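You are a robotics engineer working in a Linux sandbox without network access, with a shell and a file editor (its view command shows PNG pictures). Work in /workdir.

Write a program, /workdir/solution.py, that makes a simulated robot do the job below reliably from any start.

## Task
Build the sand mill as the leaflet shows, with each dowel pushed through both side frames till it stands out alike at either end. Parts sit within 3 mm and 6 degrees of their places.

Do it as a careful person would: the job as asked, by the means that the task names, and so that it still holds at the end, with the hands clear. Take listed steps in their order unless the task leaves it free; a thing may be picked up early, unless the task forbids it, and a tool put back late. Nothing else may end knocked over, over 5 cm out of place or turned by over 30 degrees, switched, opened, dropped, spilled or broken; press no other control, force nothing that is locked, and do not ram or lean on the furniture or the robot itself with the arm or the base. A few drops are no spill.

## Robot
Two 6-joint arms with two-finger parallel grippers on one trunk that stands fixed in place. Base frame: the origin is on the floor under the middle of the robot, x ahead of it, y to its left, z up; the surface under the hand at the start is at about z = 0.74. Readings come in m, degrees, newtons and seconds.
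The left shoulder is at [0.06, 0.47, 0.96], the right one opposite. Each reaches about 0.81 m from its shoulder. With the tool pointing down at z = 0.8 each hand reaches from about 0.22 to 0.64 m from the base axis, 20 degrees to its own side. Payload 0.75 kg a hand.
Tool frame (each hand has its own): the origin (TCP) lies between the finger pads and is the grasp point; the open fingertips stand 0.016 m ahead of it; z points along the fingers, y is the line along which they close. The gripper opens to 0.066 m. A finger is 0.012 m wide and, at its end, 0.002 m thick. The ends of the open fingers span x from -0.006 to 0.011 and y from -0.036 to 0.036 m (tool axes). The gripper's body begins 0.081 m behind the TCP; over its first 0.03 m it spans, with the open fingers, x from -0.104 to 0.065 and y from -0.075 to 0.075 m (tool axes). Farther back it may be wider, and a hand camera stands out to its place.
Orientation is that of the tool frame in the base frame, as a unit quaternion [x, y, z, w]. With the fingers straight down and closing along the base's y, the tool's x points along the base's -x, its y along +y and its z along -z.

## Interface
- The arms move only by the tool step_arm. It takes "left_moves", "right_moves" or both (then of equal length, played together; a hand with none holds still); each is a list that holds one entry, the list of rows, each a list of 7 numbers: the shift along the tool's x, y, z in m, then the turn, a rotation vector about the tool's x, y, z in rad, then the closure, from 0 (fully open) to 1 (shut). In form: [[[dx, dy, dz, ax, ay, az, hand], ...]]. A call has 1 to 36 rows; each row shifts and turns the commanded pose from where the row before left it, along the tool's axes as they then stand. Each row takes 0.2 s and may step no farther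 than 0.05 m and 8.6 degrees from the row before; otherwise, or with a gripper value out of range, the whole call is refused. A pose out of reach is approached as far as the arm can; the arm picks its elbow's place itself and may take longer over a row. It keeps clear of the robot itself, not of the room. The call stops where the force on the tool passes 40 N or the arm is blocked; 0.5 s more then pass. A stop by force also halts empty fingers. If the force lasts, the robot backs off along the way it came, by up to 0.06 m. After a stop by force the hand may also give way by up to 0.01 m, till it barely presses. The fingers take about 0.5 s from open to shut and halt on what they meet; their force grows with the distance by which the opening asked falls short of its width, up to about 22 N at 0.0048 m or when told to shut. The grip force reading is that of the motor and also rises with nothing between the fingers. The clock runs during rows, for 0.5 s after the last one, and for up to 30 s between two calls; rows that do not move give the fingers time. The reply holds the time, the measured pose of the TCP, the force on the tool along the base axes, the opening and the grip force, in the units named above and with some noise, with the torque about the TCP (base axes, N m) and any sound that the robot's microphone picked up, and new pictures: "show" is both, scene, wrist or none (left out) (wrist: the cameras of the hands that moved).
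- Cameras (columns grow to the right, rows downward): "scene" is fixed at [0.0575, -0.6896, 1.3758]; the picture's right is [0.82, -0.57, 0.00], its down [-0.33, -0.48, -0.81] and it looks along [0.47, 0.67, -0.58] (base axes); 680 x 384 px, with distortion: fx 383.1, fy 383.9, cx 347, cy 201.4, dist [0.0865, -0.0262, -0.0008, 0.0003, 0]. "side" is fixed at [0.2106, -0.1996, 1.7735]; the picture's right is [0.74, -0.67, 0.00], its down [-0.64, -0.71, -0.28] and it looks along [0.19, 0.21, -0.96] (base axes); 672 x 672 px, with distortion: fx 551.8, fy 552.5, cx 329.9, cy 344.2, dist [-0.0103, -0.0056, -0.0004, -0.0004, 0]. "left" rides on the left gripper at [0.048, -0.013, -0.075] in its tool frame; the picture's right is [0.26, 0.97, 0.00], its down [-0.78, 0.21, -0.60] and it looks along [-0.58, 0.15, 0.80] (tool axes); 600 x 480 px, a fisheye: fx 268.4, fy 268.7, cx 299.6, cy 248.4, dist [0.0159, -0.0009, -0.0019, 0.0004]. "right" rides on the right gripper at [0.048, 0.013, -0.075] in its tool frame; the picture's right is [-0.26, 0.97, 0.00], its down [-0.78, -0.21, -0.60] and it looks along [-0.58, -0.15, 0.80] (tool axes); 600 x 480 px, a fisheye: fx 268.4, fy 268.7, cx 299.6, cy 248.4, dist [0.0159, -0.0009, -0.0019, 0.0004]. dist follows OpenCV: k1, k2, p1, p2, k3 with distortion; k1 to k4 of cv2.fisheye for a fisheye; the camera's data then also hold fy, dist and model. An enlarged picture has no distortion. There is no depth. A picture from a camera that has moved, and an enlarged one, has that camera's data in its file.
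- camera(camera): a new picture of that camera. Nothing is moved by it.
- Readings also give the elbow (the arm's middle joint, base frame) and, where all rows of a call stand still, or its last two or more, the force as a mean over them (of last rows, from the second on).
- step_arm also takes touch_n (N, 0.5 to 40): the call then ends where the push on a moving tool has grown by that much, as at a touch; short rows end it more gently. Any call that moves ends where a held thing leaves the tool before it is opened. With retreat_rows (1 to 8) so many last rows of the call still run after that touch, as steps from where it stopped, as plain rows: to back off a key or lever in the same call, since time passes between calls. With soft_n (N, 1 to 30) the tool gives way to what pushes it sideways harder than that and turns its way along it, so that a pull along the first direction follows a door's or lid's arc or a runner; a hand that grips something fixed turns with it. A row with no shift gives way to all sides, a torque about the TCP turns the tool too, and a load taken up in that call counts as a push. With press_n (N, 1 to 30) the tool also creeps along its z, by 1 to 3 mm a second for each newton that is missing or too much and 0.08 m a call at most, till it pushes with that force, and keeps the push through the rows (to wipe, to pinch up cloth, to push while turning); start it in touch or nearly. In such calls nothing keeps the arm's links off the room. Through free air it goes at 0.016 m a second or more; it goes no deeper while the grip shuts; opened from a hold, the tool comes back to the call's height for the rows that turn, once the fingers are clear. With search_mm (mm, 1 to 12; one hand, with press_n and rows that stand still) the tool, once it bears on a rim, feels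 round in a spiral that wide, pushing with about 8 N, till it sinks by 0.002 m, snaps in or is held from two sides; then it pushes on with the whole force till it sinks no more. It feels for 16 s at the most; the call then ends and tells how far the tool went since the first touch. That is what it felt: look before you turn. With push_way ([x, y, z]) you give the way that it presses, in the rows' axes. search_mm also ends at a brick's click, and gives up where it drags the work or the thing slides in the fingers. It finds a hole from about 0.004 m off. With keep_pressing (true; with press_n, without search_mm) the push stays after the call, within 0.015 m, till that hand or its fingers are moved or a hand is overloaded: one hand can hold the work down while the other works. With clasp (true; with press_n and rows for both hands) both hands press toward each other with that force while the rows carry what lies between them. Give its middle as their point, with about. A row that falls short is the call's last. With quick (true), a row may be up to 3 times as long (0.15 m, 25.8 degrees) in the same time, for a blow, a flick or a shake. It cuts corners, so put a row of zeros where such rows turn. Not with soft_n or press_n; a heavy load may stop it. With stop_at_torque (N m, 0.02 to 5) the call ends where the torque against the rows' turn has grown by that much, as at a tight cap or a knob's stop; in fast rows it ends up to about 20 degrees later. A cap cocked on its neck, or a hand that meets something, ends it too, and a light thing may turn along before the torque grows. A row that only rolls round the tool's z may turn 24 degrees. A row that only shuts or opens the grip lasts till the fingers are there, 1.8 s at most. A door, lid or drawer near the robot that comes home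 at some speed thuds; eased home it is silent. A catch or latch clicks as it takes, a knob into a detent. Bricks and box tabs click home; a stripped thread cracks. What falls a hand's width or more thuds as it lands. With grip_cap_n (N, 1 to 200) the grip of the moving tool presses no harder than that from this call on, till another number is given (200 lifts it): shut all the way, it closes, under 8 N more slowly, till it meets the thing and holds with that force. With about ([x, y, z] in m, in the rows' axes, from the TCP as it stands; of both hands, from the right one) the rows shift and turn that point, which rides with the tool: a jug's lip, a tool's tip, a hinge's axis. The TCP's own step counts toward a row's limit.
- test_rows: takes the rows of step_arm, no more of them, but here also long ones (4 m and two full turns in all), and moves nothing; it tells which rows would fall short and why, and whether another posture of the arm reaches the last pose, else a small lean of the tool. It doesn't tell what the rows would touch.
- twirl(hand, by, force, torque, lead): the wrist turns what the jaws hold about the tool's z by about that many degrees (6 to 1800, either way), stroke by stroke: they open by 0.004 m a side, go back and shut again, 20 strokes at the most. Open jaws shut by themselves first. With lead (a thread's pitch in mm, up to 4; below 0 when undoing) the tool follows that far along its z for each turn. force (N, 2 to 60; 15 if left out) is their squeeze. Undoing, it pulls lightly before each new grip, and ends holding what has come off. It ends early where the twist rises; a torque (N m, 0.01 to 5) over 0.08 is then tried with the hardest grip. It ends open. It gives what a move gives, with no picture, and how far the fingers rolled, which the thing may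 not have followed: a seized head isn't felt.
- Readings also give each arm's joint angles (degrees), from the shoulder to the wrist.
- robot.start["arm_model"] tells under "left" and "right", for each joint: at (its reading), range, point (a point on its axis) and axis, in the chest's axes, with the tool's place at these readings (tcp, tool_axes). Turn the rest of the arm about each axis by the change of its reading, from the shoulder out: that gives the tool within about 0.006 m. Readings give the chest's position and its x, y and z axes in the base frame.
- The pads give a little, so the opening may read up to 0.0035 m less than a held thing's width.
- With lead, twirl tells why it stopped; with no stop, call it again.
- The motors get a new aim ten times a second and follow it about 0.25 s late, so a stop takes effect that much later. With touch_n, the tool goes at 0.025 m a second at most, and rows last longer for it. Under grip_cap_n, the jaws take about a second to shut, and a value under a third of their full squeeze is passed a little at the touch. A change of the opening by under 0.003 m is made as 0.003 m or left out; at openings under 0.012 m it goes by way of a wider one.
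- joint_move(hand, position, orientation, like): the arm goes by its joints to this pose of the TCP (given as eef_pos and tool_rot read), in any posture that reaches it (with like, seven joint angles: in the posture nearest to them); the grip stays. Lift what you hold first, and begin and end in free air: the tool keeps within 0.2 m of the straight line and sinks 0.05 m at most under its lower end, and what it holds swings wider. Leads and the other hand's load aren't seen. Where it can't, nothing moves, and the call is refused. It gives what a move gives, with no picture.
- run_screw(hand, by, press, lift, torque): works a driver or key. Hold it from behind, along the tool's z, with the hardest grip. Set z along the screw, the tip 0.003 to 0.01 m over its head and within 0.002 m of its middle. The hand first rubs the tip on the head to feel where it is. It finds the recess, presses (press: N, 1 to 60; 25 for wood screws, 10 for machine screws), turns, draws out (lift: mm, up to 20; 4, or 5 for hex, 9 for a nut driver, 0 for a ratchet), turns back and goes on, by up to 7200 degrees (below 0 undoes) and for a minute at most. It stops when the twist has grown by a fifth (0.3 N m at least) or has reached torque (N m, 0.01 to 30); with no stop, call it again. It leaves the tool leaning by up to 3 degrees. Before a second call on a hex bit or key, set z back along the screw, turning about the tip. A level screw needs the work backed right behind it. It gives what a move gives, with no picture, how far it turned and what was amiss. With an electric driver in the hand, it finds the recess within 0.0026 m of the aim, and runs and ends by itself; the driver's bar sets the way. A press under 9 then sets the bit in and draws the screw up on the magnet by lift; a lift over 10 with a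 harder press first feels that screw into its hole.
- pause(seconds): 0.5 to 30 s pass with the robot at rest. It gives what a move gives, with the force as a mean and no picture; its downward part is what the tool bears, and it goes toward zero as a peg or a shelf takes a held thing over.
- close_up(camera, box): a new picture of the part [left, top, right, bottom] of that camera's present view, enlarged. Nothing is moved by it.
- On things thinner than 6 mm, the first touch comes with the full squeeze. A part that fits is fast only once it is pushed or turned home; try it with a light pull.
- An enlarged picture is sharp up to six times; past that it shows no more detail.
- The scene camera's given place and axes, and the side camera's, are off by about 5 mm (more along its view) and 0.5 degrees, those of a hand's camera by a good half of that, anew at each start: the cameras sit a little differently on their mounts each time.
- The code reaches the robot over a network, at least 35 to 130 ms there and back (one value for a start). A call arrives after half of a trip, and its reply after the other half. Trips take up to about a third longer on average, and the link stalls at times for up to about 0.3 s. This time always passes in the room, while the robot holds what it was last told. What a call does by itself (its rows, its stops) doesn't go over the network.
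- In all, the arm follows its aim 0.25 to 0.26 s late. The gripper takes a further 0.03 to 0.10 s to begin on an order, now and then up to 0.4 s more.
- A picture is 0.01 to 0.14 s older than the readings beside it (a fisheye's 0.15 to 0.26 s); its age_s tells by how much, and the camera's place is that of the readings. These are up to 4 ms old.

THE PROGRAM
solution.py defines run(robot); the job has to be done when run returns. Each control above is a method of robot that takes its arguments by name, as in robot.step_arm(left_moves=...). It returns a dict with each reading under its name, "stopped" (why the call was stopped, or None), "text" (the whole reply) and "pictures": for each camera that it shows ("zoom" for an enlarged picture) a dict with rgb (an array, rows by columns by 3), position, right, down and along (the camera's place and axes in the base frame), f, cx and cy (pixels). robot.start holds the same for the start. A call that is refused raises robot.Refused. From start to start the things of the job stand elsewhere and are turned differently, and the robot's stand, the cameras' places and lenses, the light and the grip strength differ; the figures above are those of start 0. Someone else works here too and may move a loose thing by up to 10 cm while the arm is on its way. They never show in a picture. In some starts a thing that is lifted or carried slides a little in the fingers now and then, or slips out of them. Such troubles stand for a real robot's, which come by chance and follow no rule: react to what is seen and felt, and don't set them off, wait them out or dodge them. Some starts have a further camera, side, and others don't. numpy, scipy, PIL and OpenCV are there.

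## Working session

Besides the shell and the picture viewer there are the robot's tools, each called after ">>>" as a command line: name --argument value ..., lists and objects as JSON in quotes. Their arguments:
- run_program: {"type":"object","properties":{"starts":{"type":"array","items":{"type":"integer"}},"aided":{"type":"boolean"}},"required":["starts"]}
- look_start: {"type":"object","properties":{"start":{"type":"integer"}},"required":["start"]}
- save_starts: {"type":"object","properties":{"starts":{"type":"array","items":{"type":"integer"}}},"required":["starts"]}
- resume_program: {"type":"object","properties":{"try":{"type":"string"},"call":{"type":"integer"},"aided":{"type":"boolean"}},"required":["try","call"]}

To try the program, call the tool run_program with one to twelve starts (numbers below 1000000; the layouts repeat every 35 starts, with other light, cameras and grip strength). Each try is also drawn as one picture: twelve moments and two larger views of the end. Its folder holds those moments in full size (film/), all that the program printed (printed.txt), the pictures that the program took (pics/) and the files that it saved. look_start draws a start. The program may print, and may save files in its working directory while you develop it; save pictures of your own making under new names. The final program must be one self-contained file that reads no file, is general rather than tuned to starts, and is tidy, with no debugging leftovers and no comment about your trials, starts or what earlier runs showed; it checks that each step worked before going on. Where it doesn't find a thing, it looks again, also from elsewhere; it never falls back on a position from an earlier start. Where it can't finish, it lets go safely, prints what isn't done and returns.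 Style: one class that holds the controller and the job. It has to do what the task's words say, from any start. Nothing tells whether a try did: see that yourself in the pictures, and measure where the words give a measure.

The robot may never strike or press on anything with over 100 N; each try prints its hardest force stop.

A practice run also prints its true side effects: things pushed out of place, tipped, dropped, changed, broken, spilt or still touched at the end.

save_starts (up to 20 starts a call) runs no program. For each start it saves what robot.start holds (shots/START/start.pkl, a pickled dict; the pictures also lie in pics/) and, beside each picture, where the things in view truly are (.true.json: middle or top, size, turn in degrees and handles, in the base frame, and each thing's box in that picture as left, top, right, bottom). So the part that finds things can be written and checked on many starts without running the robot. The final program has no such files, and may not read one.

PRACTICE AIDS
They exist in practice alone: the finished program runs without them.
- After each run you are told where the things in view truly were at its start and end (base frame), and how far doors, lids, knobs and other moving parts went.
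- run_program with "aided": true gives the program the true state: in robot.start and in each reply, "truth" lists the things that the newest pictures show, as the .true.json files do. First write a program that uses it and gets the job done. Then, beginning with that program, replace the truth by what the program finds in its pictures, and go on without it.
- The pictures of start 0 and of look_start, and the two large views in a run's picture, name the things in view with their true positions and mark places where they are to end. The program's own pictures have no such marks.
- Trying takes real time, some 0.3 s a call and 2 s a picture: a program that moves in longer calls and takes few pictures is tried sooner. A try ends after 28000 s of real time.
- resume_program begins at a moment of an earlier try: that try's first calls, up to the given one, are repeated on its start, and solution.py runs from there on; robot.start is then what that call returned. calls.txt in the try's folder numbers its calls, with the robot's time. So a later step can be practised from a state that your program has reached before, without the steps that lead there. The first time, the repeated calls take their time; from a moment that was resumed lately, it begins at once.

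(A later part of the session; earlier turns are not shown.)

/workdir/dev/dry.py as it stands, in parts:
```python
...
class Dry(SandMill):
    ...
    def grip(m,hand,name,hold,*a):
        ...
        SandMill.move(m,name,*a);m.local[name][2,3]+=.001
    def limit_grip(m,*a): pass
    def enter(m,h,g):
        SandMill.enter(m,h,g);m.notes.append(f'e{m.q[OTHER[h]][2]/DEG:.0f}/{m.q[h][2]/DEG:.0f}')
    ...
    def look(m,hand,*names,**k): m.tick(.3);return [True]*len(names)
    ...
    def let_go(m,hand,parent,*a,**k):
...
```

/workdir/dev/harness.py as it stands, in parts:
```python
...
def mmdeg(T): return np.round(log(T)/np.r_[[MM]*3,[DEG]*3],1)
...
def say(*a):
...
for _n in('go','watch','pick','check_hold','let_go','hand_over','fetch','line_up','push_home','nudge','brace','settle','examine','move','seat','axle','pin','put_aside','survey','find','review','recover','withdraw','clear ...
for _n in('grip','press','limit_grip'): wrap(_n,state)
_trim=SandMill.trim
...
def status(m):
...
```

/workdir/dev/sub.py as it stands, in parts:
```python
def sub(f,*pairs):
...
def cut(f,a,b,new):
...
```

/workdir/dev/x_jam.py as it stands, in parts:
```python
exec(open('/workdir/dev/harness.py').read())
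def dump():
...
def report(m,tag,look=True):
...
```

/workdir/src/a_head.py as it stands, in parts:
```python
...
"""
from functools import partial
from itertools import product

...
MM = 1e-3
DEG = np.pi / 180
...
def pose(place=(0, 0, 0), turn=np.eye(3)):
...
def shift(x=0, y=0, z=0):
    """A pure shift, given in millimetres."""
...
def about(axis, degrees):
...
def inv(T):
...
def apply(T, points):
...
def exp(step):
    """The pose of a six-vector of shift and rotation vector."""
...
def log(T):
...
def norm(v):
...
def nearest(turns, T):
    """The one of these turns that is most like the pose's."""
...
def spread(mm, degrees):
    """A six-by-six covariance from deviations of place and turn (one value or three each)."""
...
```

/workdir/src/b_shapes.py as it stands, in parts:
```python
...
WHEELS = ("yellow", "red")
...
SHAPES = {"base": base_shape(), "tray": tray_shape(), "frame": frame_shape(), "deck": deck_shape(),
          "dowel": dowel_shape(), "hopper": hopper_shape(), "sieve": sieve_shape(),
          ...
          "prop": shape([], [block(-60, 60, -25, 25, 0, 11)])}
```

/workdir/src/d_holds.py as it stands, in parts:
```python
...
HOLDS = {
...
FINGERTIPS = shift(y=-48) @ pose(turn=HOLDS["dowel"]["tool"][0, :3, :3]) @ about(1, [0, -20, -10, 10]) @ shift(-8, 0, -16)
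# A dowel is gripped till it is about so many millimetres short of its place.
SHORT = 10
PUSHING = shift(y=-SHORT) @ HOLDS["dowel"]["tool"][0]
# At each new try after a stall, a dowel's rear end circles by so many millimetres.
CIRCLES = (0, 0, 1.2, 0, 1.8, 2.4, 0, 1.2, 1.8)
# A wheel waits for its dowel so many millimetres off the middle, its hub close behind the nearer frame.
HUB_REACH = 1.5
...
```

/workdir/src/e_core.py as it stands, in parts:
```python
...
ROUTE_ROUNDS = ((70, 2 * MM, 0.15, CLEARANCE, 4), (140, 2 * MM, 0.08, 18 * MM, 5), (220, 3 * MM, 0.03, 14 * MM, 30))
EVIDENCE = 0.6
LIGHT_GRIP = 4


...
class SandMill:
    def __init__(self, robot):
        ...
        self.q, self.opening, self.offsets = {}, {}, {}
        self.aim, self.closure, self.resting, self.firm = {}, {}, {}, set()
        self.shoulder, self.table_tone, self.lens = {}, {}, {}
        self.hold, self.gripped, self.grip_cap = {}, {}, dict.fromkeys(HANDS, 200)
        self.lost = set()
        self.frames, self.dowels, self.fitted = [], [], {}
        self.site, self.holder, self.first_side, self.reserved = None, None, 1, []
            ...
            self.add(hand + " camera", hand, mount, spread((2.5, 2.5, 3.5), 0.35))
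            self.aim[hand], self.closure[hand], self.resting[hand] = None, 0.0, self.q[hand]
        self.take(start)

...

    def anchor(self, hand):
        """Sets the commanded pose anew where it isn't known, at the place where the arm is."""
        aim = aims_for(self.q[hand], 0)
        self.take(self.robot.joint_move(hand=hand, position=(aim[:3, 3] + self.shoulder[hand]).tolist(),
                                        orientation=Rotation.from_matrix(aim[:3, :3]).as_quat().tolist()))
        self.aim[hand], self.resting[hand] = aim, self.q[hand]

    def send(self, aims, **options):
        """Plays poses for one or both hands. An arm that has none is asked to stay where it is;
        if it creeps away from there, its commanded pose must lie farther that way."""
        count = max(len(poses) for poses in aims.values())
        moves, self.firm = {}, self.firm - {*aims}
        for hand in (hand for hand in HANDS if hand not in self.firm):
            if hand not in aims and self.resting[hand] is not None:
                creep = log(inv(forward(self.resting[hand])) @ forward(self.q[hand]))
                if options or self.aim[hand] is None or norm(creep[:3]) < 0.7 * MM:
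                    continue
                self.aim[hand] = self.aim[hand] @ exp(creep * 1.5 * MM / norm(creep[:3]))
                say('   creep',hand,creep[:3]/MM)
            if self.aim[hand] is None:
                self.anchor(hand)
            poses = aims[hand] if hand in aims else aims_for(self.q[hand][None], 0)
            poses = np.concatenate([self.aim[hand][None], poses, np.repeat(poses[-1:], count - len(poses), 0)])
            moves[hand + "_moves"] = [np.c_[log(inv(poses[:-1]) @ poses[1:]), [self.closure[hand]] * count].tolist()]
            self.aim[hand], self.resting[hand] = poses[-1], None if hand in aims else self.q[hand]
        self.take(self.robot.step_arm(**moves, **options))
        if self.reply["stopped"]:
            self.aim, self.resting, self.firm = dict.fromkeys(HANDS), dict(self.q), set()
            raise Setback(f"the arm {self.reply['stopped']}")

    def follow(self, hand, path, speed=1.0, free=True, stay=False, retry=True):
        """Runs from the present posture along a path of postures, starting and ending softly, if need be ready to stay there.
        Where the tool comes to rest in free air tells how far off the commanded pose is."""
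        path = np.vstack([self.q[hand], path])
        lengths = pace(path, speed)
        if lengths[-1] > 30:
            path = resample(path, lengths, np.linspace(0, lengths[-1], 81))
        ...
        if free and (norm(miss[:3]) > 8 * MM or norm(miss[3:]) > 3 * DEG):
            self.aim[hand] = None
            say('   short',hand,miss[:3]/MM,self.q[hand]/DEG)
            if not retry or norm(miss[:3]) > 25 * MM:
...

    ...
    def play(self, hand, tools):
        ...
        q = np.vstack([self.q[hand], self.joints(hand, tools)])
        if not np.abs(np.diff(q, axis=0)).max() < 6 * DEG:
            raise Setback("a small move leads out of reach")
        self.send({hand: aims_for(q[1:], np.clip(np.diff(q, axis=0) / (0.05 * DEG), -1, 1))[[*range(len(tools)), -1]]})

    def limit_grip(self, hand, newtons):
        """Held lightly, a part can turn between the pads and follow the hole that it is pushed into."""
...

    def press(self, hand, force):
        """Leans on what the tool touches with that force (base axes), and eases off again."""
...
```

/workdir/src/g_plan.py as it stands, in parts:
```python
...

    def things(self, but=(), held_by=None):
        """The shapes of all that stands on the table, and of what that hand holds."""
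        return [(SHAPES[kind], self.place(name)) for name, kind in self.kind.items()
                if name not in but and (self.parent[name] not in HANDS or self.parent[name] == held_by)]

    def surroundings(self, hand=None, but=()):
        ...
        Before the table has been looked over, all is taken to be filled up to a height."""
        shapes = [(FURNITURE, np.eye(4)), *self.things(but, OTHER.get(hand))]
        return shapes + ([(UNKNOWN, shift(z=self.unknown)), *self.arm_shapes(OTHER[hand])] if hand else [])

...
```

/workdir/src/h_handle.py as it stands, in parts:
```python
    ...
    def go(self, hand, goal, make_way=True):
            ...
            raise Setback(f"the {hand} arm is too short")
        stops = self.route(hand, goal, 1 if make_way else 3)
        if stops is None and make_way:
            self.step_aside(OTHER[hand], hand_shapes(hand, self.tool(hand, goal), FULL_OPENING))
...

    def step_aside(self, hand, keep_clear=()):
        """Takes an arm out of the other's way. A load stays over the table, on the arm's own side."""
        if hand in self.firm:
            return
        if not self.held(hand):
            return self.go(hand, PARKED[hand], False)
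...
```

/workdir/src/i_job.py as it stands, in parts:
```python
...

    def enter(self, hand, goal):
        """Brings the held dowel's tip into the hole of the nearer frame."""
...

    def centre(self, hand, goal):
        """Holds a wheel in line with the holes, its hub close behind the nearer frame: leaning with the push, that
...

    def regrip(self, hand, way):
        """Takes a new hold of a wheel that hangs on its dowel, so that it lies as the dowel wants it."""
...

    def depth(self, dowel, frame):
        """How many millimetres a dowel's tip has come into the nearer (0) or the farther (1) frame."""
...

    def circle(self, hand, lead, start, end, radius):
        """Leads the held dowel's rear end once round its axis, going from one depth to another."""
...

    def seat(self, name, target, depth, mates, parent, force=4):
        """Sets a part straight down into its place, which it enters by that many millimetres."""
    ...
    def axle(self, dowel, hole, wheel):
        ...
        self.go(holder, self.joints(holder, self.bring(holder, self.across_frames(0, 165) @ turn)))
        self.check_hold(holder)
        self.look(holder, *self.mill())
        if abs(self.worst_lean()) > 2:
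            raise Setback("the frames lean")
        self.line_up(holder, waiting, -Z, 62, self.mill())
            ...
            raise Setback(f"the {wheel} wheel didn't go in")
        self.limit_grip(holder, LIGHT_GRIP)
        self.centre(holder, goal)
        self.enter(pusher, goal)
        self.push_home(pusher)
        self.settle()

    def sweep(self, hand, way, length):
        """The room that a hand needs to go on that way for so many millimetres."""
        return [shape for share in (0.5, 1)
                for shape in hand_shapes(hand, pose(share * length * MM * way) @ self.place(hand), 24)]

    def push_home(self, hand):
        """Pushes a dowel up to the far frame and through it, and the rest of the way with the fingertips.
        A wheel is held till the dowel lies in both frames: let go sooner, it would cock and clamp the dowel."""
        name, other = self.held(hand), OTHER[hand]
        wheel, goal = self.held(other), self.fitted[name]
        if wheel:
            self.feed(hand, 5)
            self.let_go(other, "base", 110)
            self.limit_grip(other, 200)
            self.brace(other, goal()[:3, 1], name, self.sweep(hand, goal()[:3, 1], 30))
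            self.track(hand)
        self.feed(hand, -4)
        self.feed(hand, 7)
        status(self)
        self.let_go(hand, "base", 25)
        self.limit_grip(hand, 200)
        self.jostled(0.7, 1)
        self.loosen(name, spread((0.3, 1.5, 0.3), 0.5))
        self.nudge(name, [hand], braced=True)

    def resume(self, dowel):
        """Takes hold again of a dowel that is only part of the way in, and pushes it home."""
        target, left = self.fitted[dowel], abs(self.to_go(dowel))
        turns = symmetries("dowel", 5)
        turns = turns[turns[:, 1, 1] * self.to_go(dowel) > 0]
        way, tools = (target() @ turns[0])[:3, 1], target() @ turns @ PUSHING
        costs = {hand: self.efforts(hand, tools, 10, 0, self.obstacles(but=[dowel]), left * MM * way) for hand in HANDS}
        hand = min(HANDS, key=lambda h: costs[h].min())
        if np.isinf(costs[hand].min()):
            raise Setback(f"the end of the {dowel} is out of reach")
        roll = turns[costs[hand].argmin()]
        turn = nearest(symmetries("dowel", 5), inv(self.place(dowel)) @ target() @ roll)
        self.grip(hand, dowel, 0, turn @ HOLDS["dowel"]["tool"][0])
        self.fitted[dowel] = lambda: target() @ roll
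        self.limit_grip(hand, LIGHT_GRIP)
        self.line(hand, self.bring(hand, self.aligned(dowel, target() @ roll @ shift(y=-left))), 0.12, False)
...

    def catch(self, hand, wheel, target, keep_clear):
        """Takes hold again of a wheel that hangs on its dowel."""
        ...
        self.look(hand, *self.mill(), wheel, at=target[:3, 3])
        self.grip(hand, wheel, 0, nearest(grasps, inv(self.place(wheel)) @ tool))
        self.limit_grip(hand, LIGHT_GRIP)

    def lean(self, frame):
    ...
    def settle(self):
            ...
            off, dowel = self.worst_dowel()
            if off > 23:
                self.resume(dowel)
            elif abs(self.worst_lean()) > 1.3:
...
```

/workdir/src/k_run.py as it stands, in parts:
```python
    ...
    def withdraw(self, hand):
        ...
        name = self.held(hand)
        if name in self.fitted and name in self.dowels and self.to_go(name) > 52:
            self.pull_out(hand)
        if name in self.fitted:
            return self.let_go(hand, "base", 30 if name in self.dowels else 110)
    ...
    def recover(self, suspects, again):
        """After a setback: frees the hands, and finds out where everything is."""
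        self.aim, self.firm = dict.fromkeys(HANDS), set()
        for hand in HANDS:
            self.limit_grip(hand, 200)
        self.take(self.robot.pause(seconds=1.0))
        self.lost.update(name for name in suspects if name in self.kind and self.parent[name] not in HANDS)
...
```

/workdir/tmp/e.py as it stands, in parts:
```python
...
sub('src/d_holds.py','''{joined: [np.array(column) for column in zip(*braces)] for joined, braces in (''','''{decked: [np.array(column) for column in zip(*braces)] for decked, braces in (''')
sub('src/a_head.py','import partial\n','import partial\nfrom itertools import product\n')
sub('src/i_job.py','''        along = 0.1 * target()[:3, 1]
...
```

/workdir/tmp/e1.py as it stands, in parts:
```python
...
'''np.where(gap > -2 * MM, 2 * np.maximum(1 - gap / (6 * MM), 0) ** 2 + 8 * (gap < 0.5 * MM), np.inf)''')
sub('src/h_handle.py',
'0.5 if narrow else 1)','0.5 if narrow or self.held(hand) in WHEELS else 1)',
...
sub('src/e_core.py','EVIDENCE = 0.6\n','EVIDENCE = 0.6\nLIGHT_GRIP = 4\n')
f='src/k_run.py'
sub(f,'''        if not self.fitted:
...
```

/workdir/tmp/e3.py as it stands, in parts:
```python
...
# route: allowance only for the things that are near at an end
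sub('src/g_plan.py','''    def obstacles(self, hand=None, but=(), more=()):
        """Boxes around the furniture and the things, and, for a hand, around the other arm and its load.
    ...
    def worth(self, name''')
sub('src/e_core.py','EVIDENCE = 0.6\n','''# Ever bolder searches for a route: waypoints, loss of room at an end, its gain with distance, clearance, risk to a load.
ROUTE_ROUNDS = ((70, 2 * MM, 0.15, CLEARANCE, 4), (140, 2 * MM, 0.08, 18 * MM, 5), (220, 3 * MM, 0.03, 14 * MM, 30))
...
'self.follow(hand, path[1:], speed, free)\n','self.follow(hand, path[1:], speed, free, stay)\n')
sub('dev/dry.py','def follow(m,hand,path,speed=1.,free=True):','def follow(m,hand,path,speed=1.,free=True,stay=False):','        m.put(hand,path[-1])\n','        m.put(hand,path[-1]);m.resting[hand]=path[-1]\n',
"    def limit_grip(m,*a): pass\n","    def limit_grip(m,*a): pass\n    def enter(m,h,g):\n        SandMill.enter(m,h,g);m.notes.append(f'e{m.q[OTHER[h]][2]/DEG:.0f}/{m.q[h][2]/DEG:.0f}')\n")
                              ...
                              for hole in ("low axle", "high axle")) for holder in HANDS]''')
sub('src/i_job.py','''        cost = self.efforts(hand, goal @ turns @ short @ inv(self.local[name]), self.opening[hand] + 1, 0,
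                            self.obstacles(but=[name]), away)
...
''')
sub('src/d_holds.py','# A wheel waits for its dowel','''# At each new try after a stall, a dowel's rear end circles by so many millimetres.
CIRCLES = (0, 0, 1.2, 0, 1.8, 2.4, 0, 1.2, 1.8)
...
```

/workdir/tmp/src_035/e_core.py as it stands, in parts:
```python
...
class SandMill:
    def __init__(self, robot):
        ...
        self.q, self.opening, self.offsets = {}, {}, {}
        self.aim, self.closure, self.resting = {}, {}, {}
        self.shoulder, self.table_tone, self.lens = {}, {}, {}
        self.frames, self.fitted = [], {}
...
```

```bash
cd /workdir && cp -r src src_bak_1530 && cat > tmp/e5.py <<'EOF'
import sys;sys.path.insert(0,'dev')
from sub import *
sub('src/a_head.py','from functools import partial\n','from contextlib import suppress\nfrom functools import partial\n')
f='src/e_core.py'
sub(f,'EVIDENCE = 0.6\nLIGHT_GRIP = 4\n','EVIDENCE = 0.6\n',
'self.aim, self.closure, self.resting, self.firm = {}, {}, {}, set()','self.aim, self.closure, self.resting = {}, {}, {}\n        self.adrift, self.firm = {*HANDS}, set()',
'''        self.hold, self.gripped, self.grip_cap = {}, {}, dict.fromkeys(HANDS, 200)
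        self.lost = set()
''','''        self.hold, self.gripped, self.lost = {}, {}, set()
''',
'self.resting[hand] = None, 0.0, self.q[hand]','self.resting[hand] = aims_for(self.q[hand], 0), 0.0, self.q[hand]',
'''            self.aim[hand] = None
            say('   short\'''','''            self.adrift.add(hand)
            say('   short\'''',
'.max() < 6 * DEG:\n            raise Setback("a small','.max() < 15 * DEG:\n            raise Setback("a small')
cut(f,'    def anchor(','    def follow(','''    def anchor(self, hand):
        """Sets the commanded pose anew where it isn't known well, at the place where the arm is.
        The robot refuses that while its arms are close together; then it has to wait."""
        aim = aims_for(self.q[hand], 0)
        with suppress(self.robot.Refused):
            self.take(self.robot.joint_move(hand=hand, position=(aim[:3, 3] + self.shoulder[hand]).tolist(),
                                            orientation=Rotation.from_matrix(aim[:3, :3]).as_quat().tolist()))
            self.aim[hand], self.resting[hand] = aim, self.q[hand]
            self.adrift.discard(hand)

    def send(self, aims):
        """Plays poses for one or both hands. An arm that has none is asked to stay where it is;
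        if it creeps away from there, its commanded pose must lie farther that way."""
        count = max(len(poses) for poses in aims.values())
        moves, ends, self.firm = {}, {}, self.firm - {*aims}
        for hand in (hand for hand in HANDS if hand not in self.firm):
            if hand not in aims and self.resting[hand] is not None:
                creep = log(inv(forward(self.resting[hand])) @ forward(self.q[hand]))
                if hand in self.adrift or norm(creep[:3]) < 0.7 * MM:
                    continue
                self.aim[hand] = self.aim[hand] @ exp(creep * 1.5 * MM / norm(creep[:3]))
                say('   creep',hand,creep[:3]/MM)
            if hand in self.adrift:
                self.anchor(hand)
            poses = aims[hand] if hand in aims else aims_for(self.q[hand][None], 0)
            poses = np.concatenate([self.aim[hand][None], poses, np.repeat(poses[-1:], count - len(poses), 0)])
            moves[hand + "_moves"] = [np.c_[log(inv(poses[:-1]) @ poses[1:]), [self.closure[hand]] * count].tolist()]
            ends[hand], self.resting[hand] = poses[-1], None if hand in aims else self.q[hand]
        self.take(self.robot.step_arm(**moves))
        self.aim.update(ends)
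        if self.reply["stopped"]:
            self.aim.update({hand: aims_for(self.q[hand], 0) for hand in ends})
            self.adrift, self.resting, self.firm = {*HANDS}, dict(self.q), set()
            raise Setback(f"the arm {self.reply['stopped']}")

''')
cut(f,'    def limit_grip(','    def press(','')
f='src/h_handle.py'
sub(f,'''        stops = self.route(hand, goal, 1 if make_way else 3)
''','''        taken = make_way and self.gaps(hand, goal, boxes_of(self.other_arm(hand))) < 15 * MM
        stops = None if taken else self.route(hand, goal, 1 if make_way else 3)
''','''        if hand in self.firm:
            return
''','''        if hand in self.firm or self.held(hand) in self.fitted:
            return
''')
f='src/g_plan.py'
sub(f,'''    def things(self, but=(), held_by=None):
        """The shapes of all that stands on the table, and of what that hand holds."""
        return [(SHAPES[kind], self.place(name)) for name, kind in self.kind.items()
                if name not in but and (self.parent[name] not in HANDS or self.parent[name] == held_by)]
''','''    def things(self, but=()):
        """The shapes of all that stands on the table."""
        return [(SHAPES[kind], self.place(name)) for name, kind in self.kind.items()
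                if name not in but and self.parent[name] not in HANDS]

    def other_arm(self, hand, but=()):
        """The shapes of the other arm and its load."""
        load = self.held(OTHER[hand])
        return self.arm_shapes(OTHER[hand]) + ([] if load in (None, *but) else [(SHAPES[self.kind[load]], self.place(load))])
''','*self.things(but, OTHER.get(hand))]','*self.things(but)]','*self.arm_shapes(OTHER[hand])] if hand else [])','*self.other_arm(hand, but)] if hand else [])')
f='src/d_holds.py'
sub(f,'''# A dowel is gripped till it is about so many millimetres short of its place.
SHORT = 10
''','''# Above the deck, there is room to grip a dowel till it is so many millimetres short of its place.
SHORT = 5
''','''# At each new try after a stall, a dowel's rear end circles by so many millimetres.
CIRCLES = (0, 0, 1.2, 0, 1.8, 2.4, 0, 1.2, 1.8)
''','''# A dowel is twisted to and fro by so many degrees as it is pushed; by less where there is no room.
SWINGS = (12, 9, 6)
''')
f='src/i_job.py'
cut(f,'    def enter(','    def centre(','''    def leading(self, hand, goal):
        """The tool's pose in the goal's axes at which the held dowel lies there."""
        return inv(goal) @ self.bring(hand, self.aligned(self.held(hand), goal))

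    def twist(self, hand, goal, lead, step):
        """Turns the held dowel to and fro about its axis while the hand goes on by so many millimetres.
        Pushed without turning, a dowel wedges itself in its hole."""
        share, boxes = np.linspace(0, 1, 13)[1:], self.obstacles(hand, [*self.frames, *WHEELS])
        along = (inv(goal) @ self.place(hand) @ inv(lead))[1, 3] / MM + step * (0.3 + 0.7 * share)
        for swing in SWINGS:
            tools = goal @ shift(y=along) @ about(1, swing * np.sin(2 * np.pi * share)) @ lead
            q = self.joints(hand, tools)
            if np.isfinite(strain(q)).all() and np.abs(np.diff(q, axis=0)).max() < 10 * DEG:
                gaps = self.gaps(hand, q, boxes, self.opening[hand])
                if gaps.min() > min(4 * MM, gaps[-1] - 2 * MM):
                    break
        say('   twist',swing,'%.1f'%step)
        self.play(hand, tools)

    def enter(self, hand, goal):
        """Brings the held dowel's tip into the hole of the nearer frame."""
        name, way = self.held(hand), goal()[:3, 1]
        for _ in range(5):
            self.line_up(hand, goal, way, 81, self.mill(), apply(goal(), -0.028 * Y))
            self.advance(hand, lambda: goal() @ shift(y=-75.5), 0.5, way)
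            self.twist(hand, goal(), self.leading(hand, goal()), self.offset(name, goal(), way)[1] - 71)
            self.track(hand)
            aside, left = self.offset(name, goal(), way)
            say('   ENTERED',aside,left,np.round([self.lean(f) for f in self.frames],1),mmdeg(self.place('base'))[[0,1,5]])
            if aside < 2.5 and left < 73.5:
                self.fitted[name] = goal
                return
        raise Setback(f"the {name} doesn't find its hole")

''')
cut(f,'    def regrip(','    def depth(','')
cut(f,'    def circle(','    def seat(','''    def feed(self, hand, left, enough=1.0):
        """Twists the held dowel on, or back, for as many millimetres as are left; False if it doesn't get there.
        Where it gets no farther, it backs off, and both hands aim anew."""
        name, other = self.held(hand), OTHER[hand]
        goal, wheel = self.fitted[name], self.held(other)
        lead, least, stalls = self.leading(hand, goal()), abs(left()), 0
        while stalls < 12:
            if stalls % 3 == 0 and stalls:
                self.twist(hand, goal(), lead, -3 * np.sign(left()))
                self.track(hand)
                lead = self.leading(hand, goal())
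                if wheel:
                    self.centre(other, goal)
            self.twist(hand, goal(), lead, np.clip(1.15 * left(), -5, 5))
            self.track(hand)
            say('   FED',stalls,'left %.1f'%left(),mmdeg(inv(goal())@self.place(name))[[0,1,2,3,5]],wheel and np.round((self.place(wheel)-goal())[:3,3]@self.place("base")[:3,:3]/MM,1),np.round([self.lean(f) for f in self.frames],1),mmdeg(self.place('base'))[[0,1,5]])
            if wheel and (inv(self.place(name)) @ self.place(wheel))[1, 3] < 63 * MM:
                self.fitted[wheel] = goal
            if abs(left()) < enough + 0.3 * min(stalls, 3):
                return True
            stalls, least = (0, abs(left())) if abs(left()) < least - 1.5 else (stalls + 1, least)
        return False

    def pull_out(self, hand):
        """Twists the held dowel back out of the nearer frame."""
        name = self.held(hand)
        self.feed(hand, lambda: -6 - self.depth(name, 0), 2.5)
        if self.depth(name, 0) < 0:
            del self.fitted[name]
            self.fitted.pop(self.held(OTHER[hand]), None)

''')
sub(f,'''        self.check_hold(holder)
        self.look(holder, *self.mill())
''','''        self.check_hold(holder)
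        self.go(pusher, self.joints(pusher, self.bring(pusher, goal() @ shift(y=-110))), False)
        self.look(holder, *self.mill())
''','''        self.limit_grip(holder, LIGHT_GRIP)
        self.centre(holder, goal)
        self.enter(pusher, goal)
''','''        self.centre(holder, goal)
        self.enter(pusher, goal)
        self.centre(holder, goal)
''')
cut(f,'    def sweep(','    def catch(','''    def sweep(self, hand, way, length):
        """The room that a hand needs to go on that way for so many millimetres, twisting what it holds."""
        axes = self.place(self.held(hand) or hand)
        swings = axes @ about(1, [-SWINGS[0], SWINGS[0]] if self.held(hand) else [0]) @ inv(axes)
        return [shape for share, swing in product((0.5, 1), swings)
                for shape in hand_shapes(hand, pose(share * length * MM * way) @ swing @ self.place(hand), 24)]

    def push_home(self, hand):
        """Twists the held dowel through both frames; above the deck, the fingertips push it the last bit.
        A wheel is held till the dowel lies in both frames: let go sooner, it would cock and clamp the dowel."""
        name, other = self.held(hand), OTHER[hand]
        way, short = self.fitted[name]()[:3, 1], SHORT * ("deck" in self.fitted)
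        if self.held(other):
            if not self.feed(hand, lambda: 6.5 - self.depth(name, 1), 2):
                raise Setback(f"the {name} doesn't go through")
            self.let_go(other, "base", 110)
            self.brace(other, way, name, self.sweep(hand, way, self.to_go(name)))
            self.track(hand)
        if not self.feed(hand, lambda: self.to_go(name) - short, 0.7):
            raise Setback(f"the {name} doesn't go home")
        status(self)
        self.let_go(hand, "base", 25)
        self.jostled(0.7, 1)
        self.loosen(name, spread((0.3, 1.5, 0.3), 0.5))
        if short:
            self.nudge(name, [hand], braced=True)
        else:
            self.unbrace(other, way)

    def resume(self, dowel):
        """Takes hold again of a dowel that is only part of the way in, and pushes it home."""
        target, left = self.fitted[dowel], abs(self.to_go(dowel))
        turns = symmetries("dowel", 5)
        turns = turns[turns[:, 1, 1] * self.to_go(dowel) > 0]
        way, tools = (target() @ turns[0])[:3, 1], target() @ turns @ PUSHING
        costs = {hand: self.efforts(hand, tools, 10, 0, self.obstacles(but=[dowel]), left * MM * way) for hand in HANDS}
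        hand = min(HANDS, key=lambda h: costs[h].min())
        if np.isinf(costs[hand].min()):
            raise Setback(f"the end of the {dowel} is out of reach")
        roll = turns[costs[hand].argmin()]
        turn = nearest(symmetries("dowel", 5), inv(self.place(dowel)) @ target() @ roll)
        self.grip(hand, dowel, 0, turn @ HOLDS["dowel"]["tool"][0])
        self.fitted[dowel] = lambda: target() @ roll
        self.line(hand, self.bring(hand, self.aligned(dowel, target() @ roll @ shift(y=-left))), 0.12, False)
        wheel = dict(zip(self.dowels, WHEELS)).get(dowel)
        if wheel is None or self.depth(dowel, 1) > 3 and wheel in self.fitted:
            self.brace(OTHER[hand], way, dowel, self.sweep(hand, way, left))
        elif wheel in self.fitted:
            self.catch(OTHER[hand], wheel, target(), self.sweep(hand, way, left - 18))
        else:
            self.pull_out(hand)
            raise Setback(f"the {dowel} has missed its wheel")
        self.track(hand)
        self.push_home(hand)

''')
sub(f,'''inv(self.place(wheel)) @ tool))
        self.limit_grip(hand, LIGHT_GRIP)
''','''inv(self.place(wheel)) @ tool))
''','''            if off > 23:
                self.resume(dowel)''','''            if off > 23 or off > 4 and attempt % 4 == 3:
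                self.resume(dowel)''')
f='src/k_run.py'
sub(f,'''        if name in self.fitted and name in self.dowels and self.to_go(name) > 52:
            self.pull_out(hand)
''','''        if name in self.fitted and name in self.dowels and self.depth(name, 1) < 2:
            wheel = dict(zip(self.dowels, WHEELS)).get(name)
            if wheel not in self.fitted or self.parent[wheel] in HANDS:
                self.pull_out(hand)
''','''        self.aim, self.firm = dict.fromkeys(HANDS), set()
        for hand in HANDS:
            self.limit_grip(hand, 200)
''','''        self.adrift, self.firm = {*HANDS}, set()
''')
sub('dev/harness.py',"('grip','press','limit_grip')","('grip','press')")
sub('dev/dry.py',"    def limit_grip(m,*a): pass\n","")
EOF
python3 tmp/e5.py && grep -n "limit_grip\|grip_cap\|LIGHT_GRIP\|CIRCLES\|held_by\|aim\[.*\] is None\|self.things(" src/*.py | cut -c1-170; cat dev/build.py; grep -n "def shape" -A22 src/b_shapes.py | head -60
```

```text
src/g_plan.py:17:        shapes = [(FURNITURE, np.eye(4)), *self.things(but)]
src/h_handle.py:202:        gap = box_gaps(points, boxes_of(self.things([name]) + self.reserved)).min(1)
src/h_handle.py:221:        gap = box_gaps(points[some] + places[some, None], boxes_of(self.things([name]) + self.reserved)).min(1)
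src/h_site.py:45:        fixed = self.things(["base", *self.standing()])
"""build.py [extra dev file]: concatenates src/*.py (and an experiment that overrides run) into solution.py"""
import sys,glob
s=''.join(open(f).read() for f in sorted(glob.glob('/workdir/src/*.py')))
for f in sys.argv[1:]: s+='\n\n'+open(f).read()
open('/workdir/solution.py','w').write(s)
compile(s,'solution.py','exec');print(len(s.splitlines()),'lines')
75:def shape(rows, solids, cones=(), stand=np.eye(4), bulk=None, rounded=False):
76-    """Bulk is what others have to keep clear of: one box or cylinder around each of these bodies."""
77-    edges = np.vstack(rows) if rows else np.zeros((0, 16))
78-    for first in (0, 3, 6, 11):
79-        edges[:, first:first + 3] = edges[:, first:first + 3] @ stand[:3, :3].T
80-    edges[:, [0, 1, 2, 9, 14]] *= MM
81-    middles, sizes, points = [], [], []
82-    for corners in bulk or solids:
83-        middle, half = (corners.max(0) + corners.min(0)) / 2, np.ptp(corners, axis=0) / 2
84-        grid = np.stack(np.meshgrid(*[np.linspace(-1, 1, 2 + int(h / 11)) for h in half]), -1).reshape(-1, 3)
85-        grid = grid[np.abs(grid).max(1) == 1]
86-        if rounded:
87-            grid[:, :2] = unit(grid[:, :2]) * np.abs(grid[:, :2]).max(1, keepdims=True)
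88-        middles.append(middle)
89-        sizes.append([*half, half[0] * rounded])
90-        points.append(middle + grid * half)
91-    return {"edges": edges, "cones": cones, "turned": rounded, "stand": stand,
92-            "solids": [solid(apply(stand, s) * MM) for s in solids],
93-            "boxes": stand @ pose(np.array(middles) * MM), "sizes": np.array(sizes) * MM,
94-            "points": apply(stand, np.vstack(points) * MM)}
95-
96-
97-def base_shape():
```

```bash
cd /workdir && cat > tmp/pre.py <<'EOF'
h=OTHER[m.holder];d,w=m.held(h),m.held(m.holder)
hole=('low axle','high axle')[WHEELS.index(w)]
def target(): return m.across_frames(*HOLES[hole])
roll=nearest(symmetries('dowel',5),inv(target())@m.place(d))
goal=lambda: target()@roll
m.fitted={k:(goal if k in(d,w) else None) for k in m.fitted}
m.adrift={*HANDS};m.resting=dict(m.q)
for k in HANDS: m.take(m.robot.step_arm(**{k+'_moves':[[[0,0,0,0,0,0,1]]*3]},grip_cap_n=200))
report(m,'start')
EOF
cat > tmp/exp.py <<'EOF'
exec(open('/workdir/tmp/pre.py').read())
for k in range(4):
    n=SPY.n;m.pull_out(h);print('pulled',d in m.fitted,SPY.n-n,mmdeg(m.place('base'))[[0,1,5]],np.round([m.lean(f) for f in m.frames],1))
    if abs(m.worst_lean())>2: print('leaning')
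    n=SPY.n;m.centre(m.holder,goal);m.enter(h,goal);m.centre(m.holder,goal);print('entered',SPY.n-n)
    if k<3:
        n=SPY.n;ok=m.feed(h,lambda:(6.5-m.depth(d,1)) if k else m.to_go(d)-45,2);print('fed',ok,SPY.n-n,mmdeg(m.place('base'))[[0,1,5]],np.round([m.lean(f) for f in m.frames],1))
n=SPY.n;m.push_home(h);print('home',SPY.n-n,m.to_go(d),np.round([m.lean(f) for f in m.frames],1))
m.examine(*m.frames,d);status(m);print('home',SPY.n-n,m.to_go(d),np.round([m.lean(f) for f in m.frames],1))
EOF
python3 dev/build.py dev/x_jam.py; export OMP_NUM_THREADS=1 OPENBLAS_NUM_THREADS=1; (python3 dev/dry.py 3 12 > tmp/dry.out 2>&1 &)
```

```text
2783 lines
```

>>> resume_program --try "042_start67" --call 380 --aided true

```text
start 67: the program ran to its end; ended at 573 s after 31 calls; force stops 0; side effects: sand mill yellow wheel is still touched; sand mill dowel is still touched; picture: runs/052_start67/film.png
truly, at the start (base frame, m): mill base middle [0.409, -0.062, 0.749], turned -18.0 degrees; catch tray middle [0.36, 0.305, 0.753], turned -71.0 degrees; side frame middle [0.507, 0.254, 0.836], turned -95.0 degrees; side frame middle [0.454, 0.258, 0.836], turned -95.0 degrees; paddle wheel middle [0.296, 0.106, 0.768], turned 1.0 degrees; paddle wheel middle [0.35, -0.426, 0.768], turned -95.0 degrees; dowel middle [0.274, -0.222, 0.755], turned -87.0 degrees; dowel middle [0.276, -0.266, 0.755], turned -87.0 degrees; dowel middle [0.278, -0.31, 0.755], turned -87.0 degrees; dowel middle [0.28, -0.354, 0.755], turned -87.0 degrees; top deck middle [0.506, -0.259, 0.755], turned -85.0 degrees; sand hopper middle [0.26, 0.218, 0.762], turned -140.0 degrees; sand sieve middle [0.704, 0.286, 0.75], turned 80.0 degrees; wheel cradle middle [0.405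, -0.27, 0.745], turned -90.0 degrees; deck rest middle [0.506, -0.259, 0.746], turned -85.0 degrees; dowel rest middle [0.277, -0.288, 0.748], turned -87.0 degrees
truly, at the end (base frame, m): mill base middle [0.409, -0.062, 0.749], turned -18.0 degrees; catch tray middle [0.41, -0.062, 0.759], turned -18.0 degrees; side frame middle [0.402, -0.086, 0.836], turned -18.0 degrees; side frame middle [0.417, -0.038, 0.836], turned -18.0 degrees; paddle wheel middle [0.432, -0.069, 0.814], turned 163.0 degrees; paddle wheel middle [0.35, -0.426, 0.768], turned -95.0 degrees; dowel middle [0.457, 0.008, 0.81], turned 160.0 degrees; dowel middle [0.276, -0.267, 0.755], turned -87.0 degrees; dowel middle [0.278, -0.311, 0.755], turned -87.0 degrees; dowel middle [0.28, -0.355, 0.755], turned -87.0 degrees; top deck middle [0.506, -0.259, 0.755], turned -85.0 degrees; sand hopper middle [0.26, 0.218, 0.762], turned -140.0 degrees; sand sieve middle [0.704, 0.286, 0.75], turned 80.0 degrees; frame rack middle [0.479, 0.256, 0.749], turned -94.0 degrees; deck rest middle [0.506, -0.259, 0.746], turned -85.0 degrees; wheel cradle middle [0.405, -0.27, 0.745], turned -90.0 degrees
start dowel [  0.6 -54.   -0.6] dir [-0.4  1.3] wheel [0.1 0.2 0.2] [-0.5  0.2] in 13.8 hand y -104.6 lean [-1.  0.] base [406.  -63.7 -18.1] F [ 2.2 -0.6  2. ] [ 1.4  3.4 -1.7]
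pulled False 19 [406.2 -63.7 -18.1] [0.2 0.1]
FAILED AttributeError("'SandMill' object has no attribute 'lens'") py", line 2124, in line_up
    if not any([self.look(eye, *mates, name, at=mouth)[-1] for eye in (OTHER[hand], hand)]):
                ~~~~~~~~~^^^^^^^^^^^^^^^^^^^^^^^^^^^^^
  File "solution.py", line 1358, in look
    self.look_closer(hand, at + 0.03 * np.vstack([np.eye(3), -np.eye(3)]), found)
    ~~~~~~~~~~~~~~~~^^^^^^^^^^^^^^^^^^^^^^^^^^^^^^^^^^^^^^^^^^^^^^^^^^^^^^^^^^^^^
  File "solution.py", line 1363, in look_closer
    lens, points = self.lens[hand], apply(inv(self.place(hand + " camera")), points)
                   ^^^^^^^^^
AttributeError: 'SandMill' object has no attribute 'lens'
```

```bash
cd /workdir && sed -i "s/^m.adrift={\*HANDS};/m.lens={k:m.robot.camera(camera=k)['pictures'][k] for k in HANDS};m.adrift={*HANDS};/" tmp/pre.py && cat tmp/dry.out
```

```text
3 ok r [363 -75  -1] t885 laden688 risk973 cpu35 aside:yellow frame 1#8 >do171 e72/103 >do157 e81/113 >do147 e77/91 >do180 e62/120
12 ok l [400 105  15] t1041 laden754 risk860 cpu44 aside:yellow BASE >do156 e73/83 aside:red >re108 >do90 e78/85 >de105 >do110 e34/121 >do94 >do123 e65/97
```

>>> resume_program --try "042_start67" --call 380 --aided true

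```text
start 67: the program ran to its end; ended at 1013 s after 405 calls; force stops 0; side effects: none; picture: runs/053_start67/film.png
truly, at the start (base frame, m): mill base middle [0.409, -0.062, 0.749], turned -18.0 degrees; catch tray middle [0.36, 0.305, 0.753], turned -71.0 degrees; side frame middle [0.507, 0.254, 0.836], turned -95.0 degrees; side frame middle [0.454, 0.258, 0.836], turned -95.0 degrees; paddle wheel middle [0.296, 0.106, 0.768], turned 1.0 degrees; paddle wheel middle [0.35, -0.426, 0.768], turned -95.0 degrees; dowel middle [0.274, -0.222, 0.755], turned -87.0 degrees; dowel middle [0.276, -0.266, 0.755], turned -87.0 degrees; dowel middle [0.278, -0.31, 0.755], turned -87.0 degrees; dowel middle [0.28, -0.354, 0.755], turned -87.0 degrees; top deck middle [0.506, -0.259, 0.755], turned -85.0 degrees; sand hopper middle [0.26, 0.218, 0.762], turned -140.0 degrees; sand sieve middle [0.704, 0.286, 0.75], turned 80.0 degrees; wheel cradle middle [0.405, -0.27, 0.745], turned -90.0 degrees; deck rest middle [0.506, -0.259, 0.746], turned -85.0 degrees; dowel rest middle [0.277, -0.288, 0.748], turned -87.0 degrees
truly, at the end (base frame, m): mill base middle [0.411, -0.065, 0.749], turned -16.0 degrees; catch tray middle [0.412, -0.065, 0.759], turned -16.0 degrees; side frame middle [0.404, -0.089, 0.836], turned -16.0 degrees; side frame middle [0.419, -0.041, 0.836], turned -16.0 degrees; paddle wheel middle [0.434, -0.072, 0.811], turned 163.0 degrees; paddle wheel middle [0.35, -0.426, 0.768], turned -95.0 degrees; dowel middle [0.434, -0.072, 0.812], turned 163.0 degrees; dowel middle [0.276, -0.267, 0.755], turned -87.0 degrees; dowel middle [0.278, -0.311, 0.755], turned -87.0 degrees; dowel middle [0.28, -0.355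, 0.755], turned -87.0 degrees; top deck middle [0.506, -0.259, 0.755], turned -85.0 degrees; sand hopper middle [0.26, 0.218, 0.762], turned -140.0 degrees; sand sieve middle [0.704, 0.286, 0.75], turned 80.0 degrees; leaflet middle [0.695, -0.043, 0.873], turned -97.0 degrees; deck rest middle [0.506, -0.259, 0.746], turned -85.0 degrees; frame rack middle [0.479, 0.256, 0.749], turned -94.0 degrees
start dowel [  0.6 -53.9  -0.7] dir [-0.3  1.4] wheel [0.1 0.2 0.2] [-0.5  0.2] in 13.8 hand y -104.5 lean [-1.  0.] base [406.  -63.6 -18.1] F [ 2.2 -0.6  2. ] [ 1.4  3.4 -1.7]
pulled False 19 [405.9 -63.7 -18.1] [ 0.1 -0. ]
entered 18
fed True 18 [406.2 -64.1 -18.1] [0.1 0. ]
pulled False 24 [406.1 -62.9 -18. ] [1. 0.]
entered 25
fed True 30 [406.2 -63.6 -18.2] [0.  0.2]
pulled False 63 [406.9 -62.7 -18.2] [0.3 0.2]
entered 35
fed True 33 [407.  -64.  -18.3] [ 1.4 -3.4]
pulled False 45 [405.7 -60.7 -16.9] [0.5 0.2]
entered 14
home 71 -0.5843030510693722 [-0.1 -0.1]
home 74 -0.40868994386834834 [-0.1 -0.2]
```

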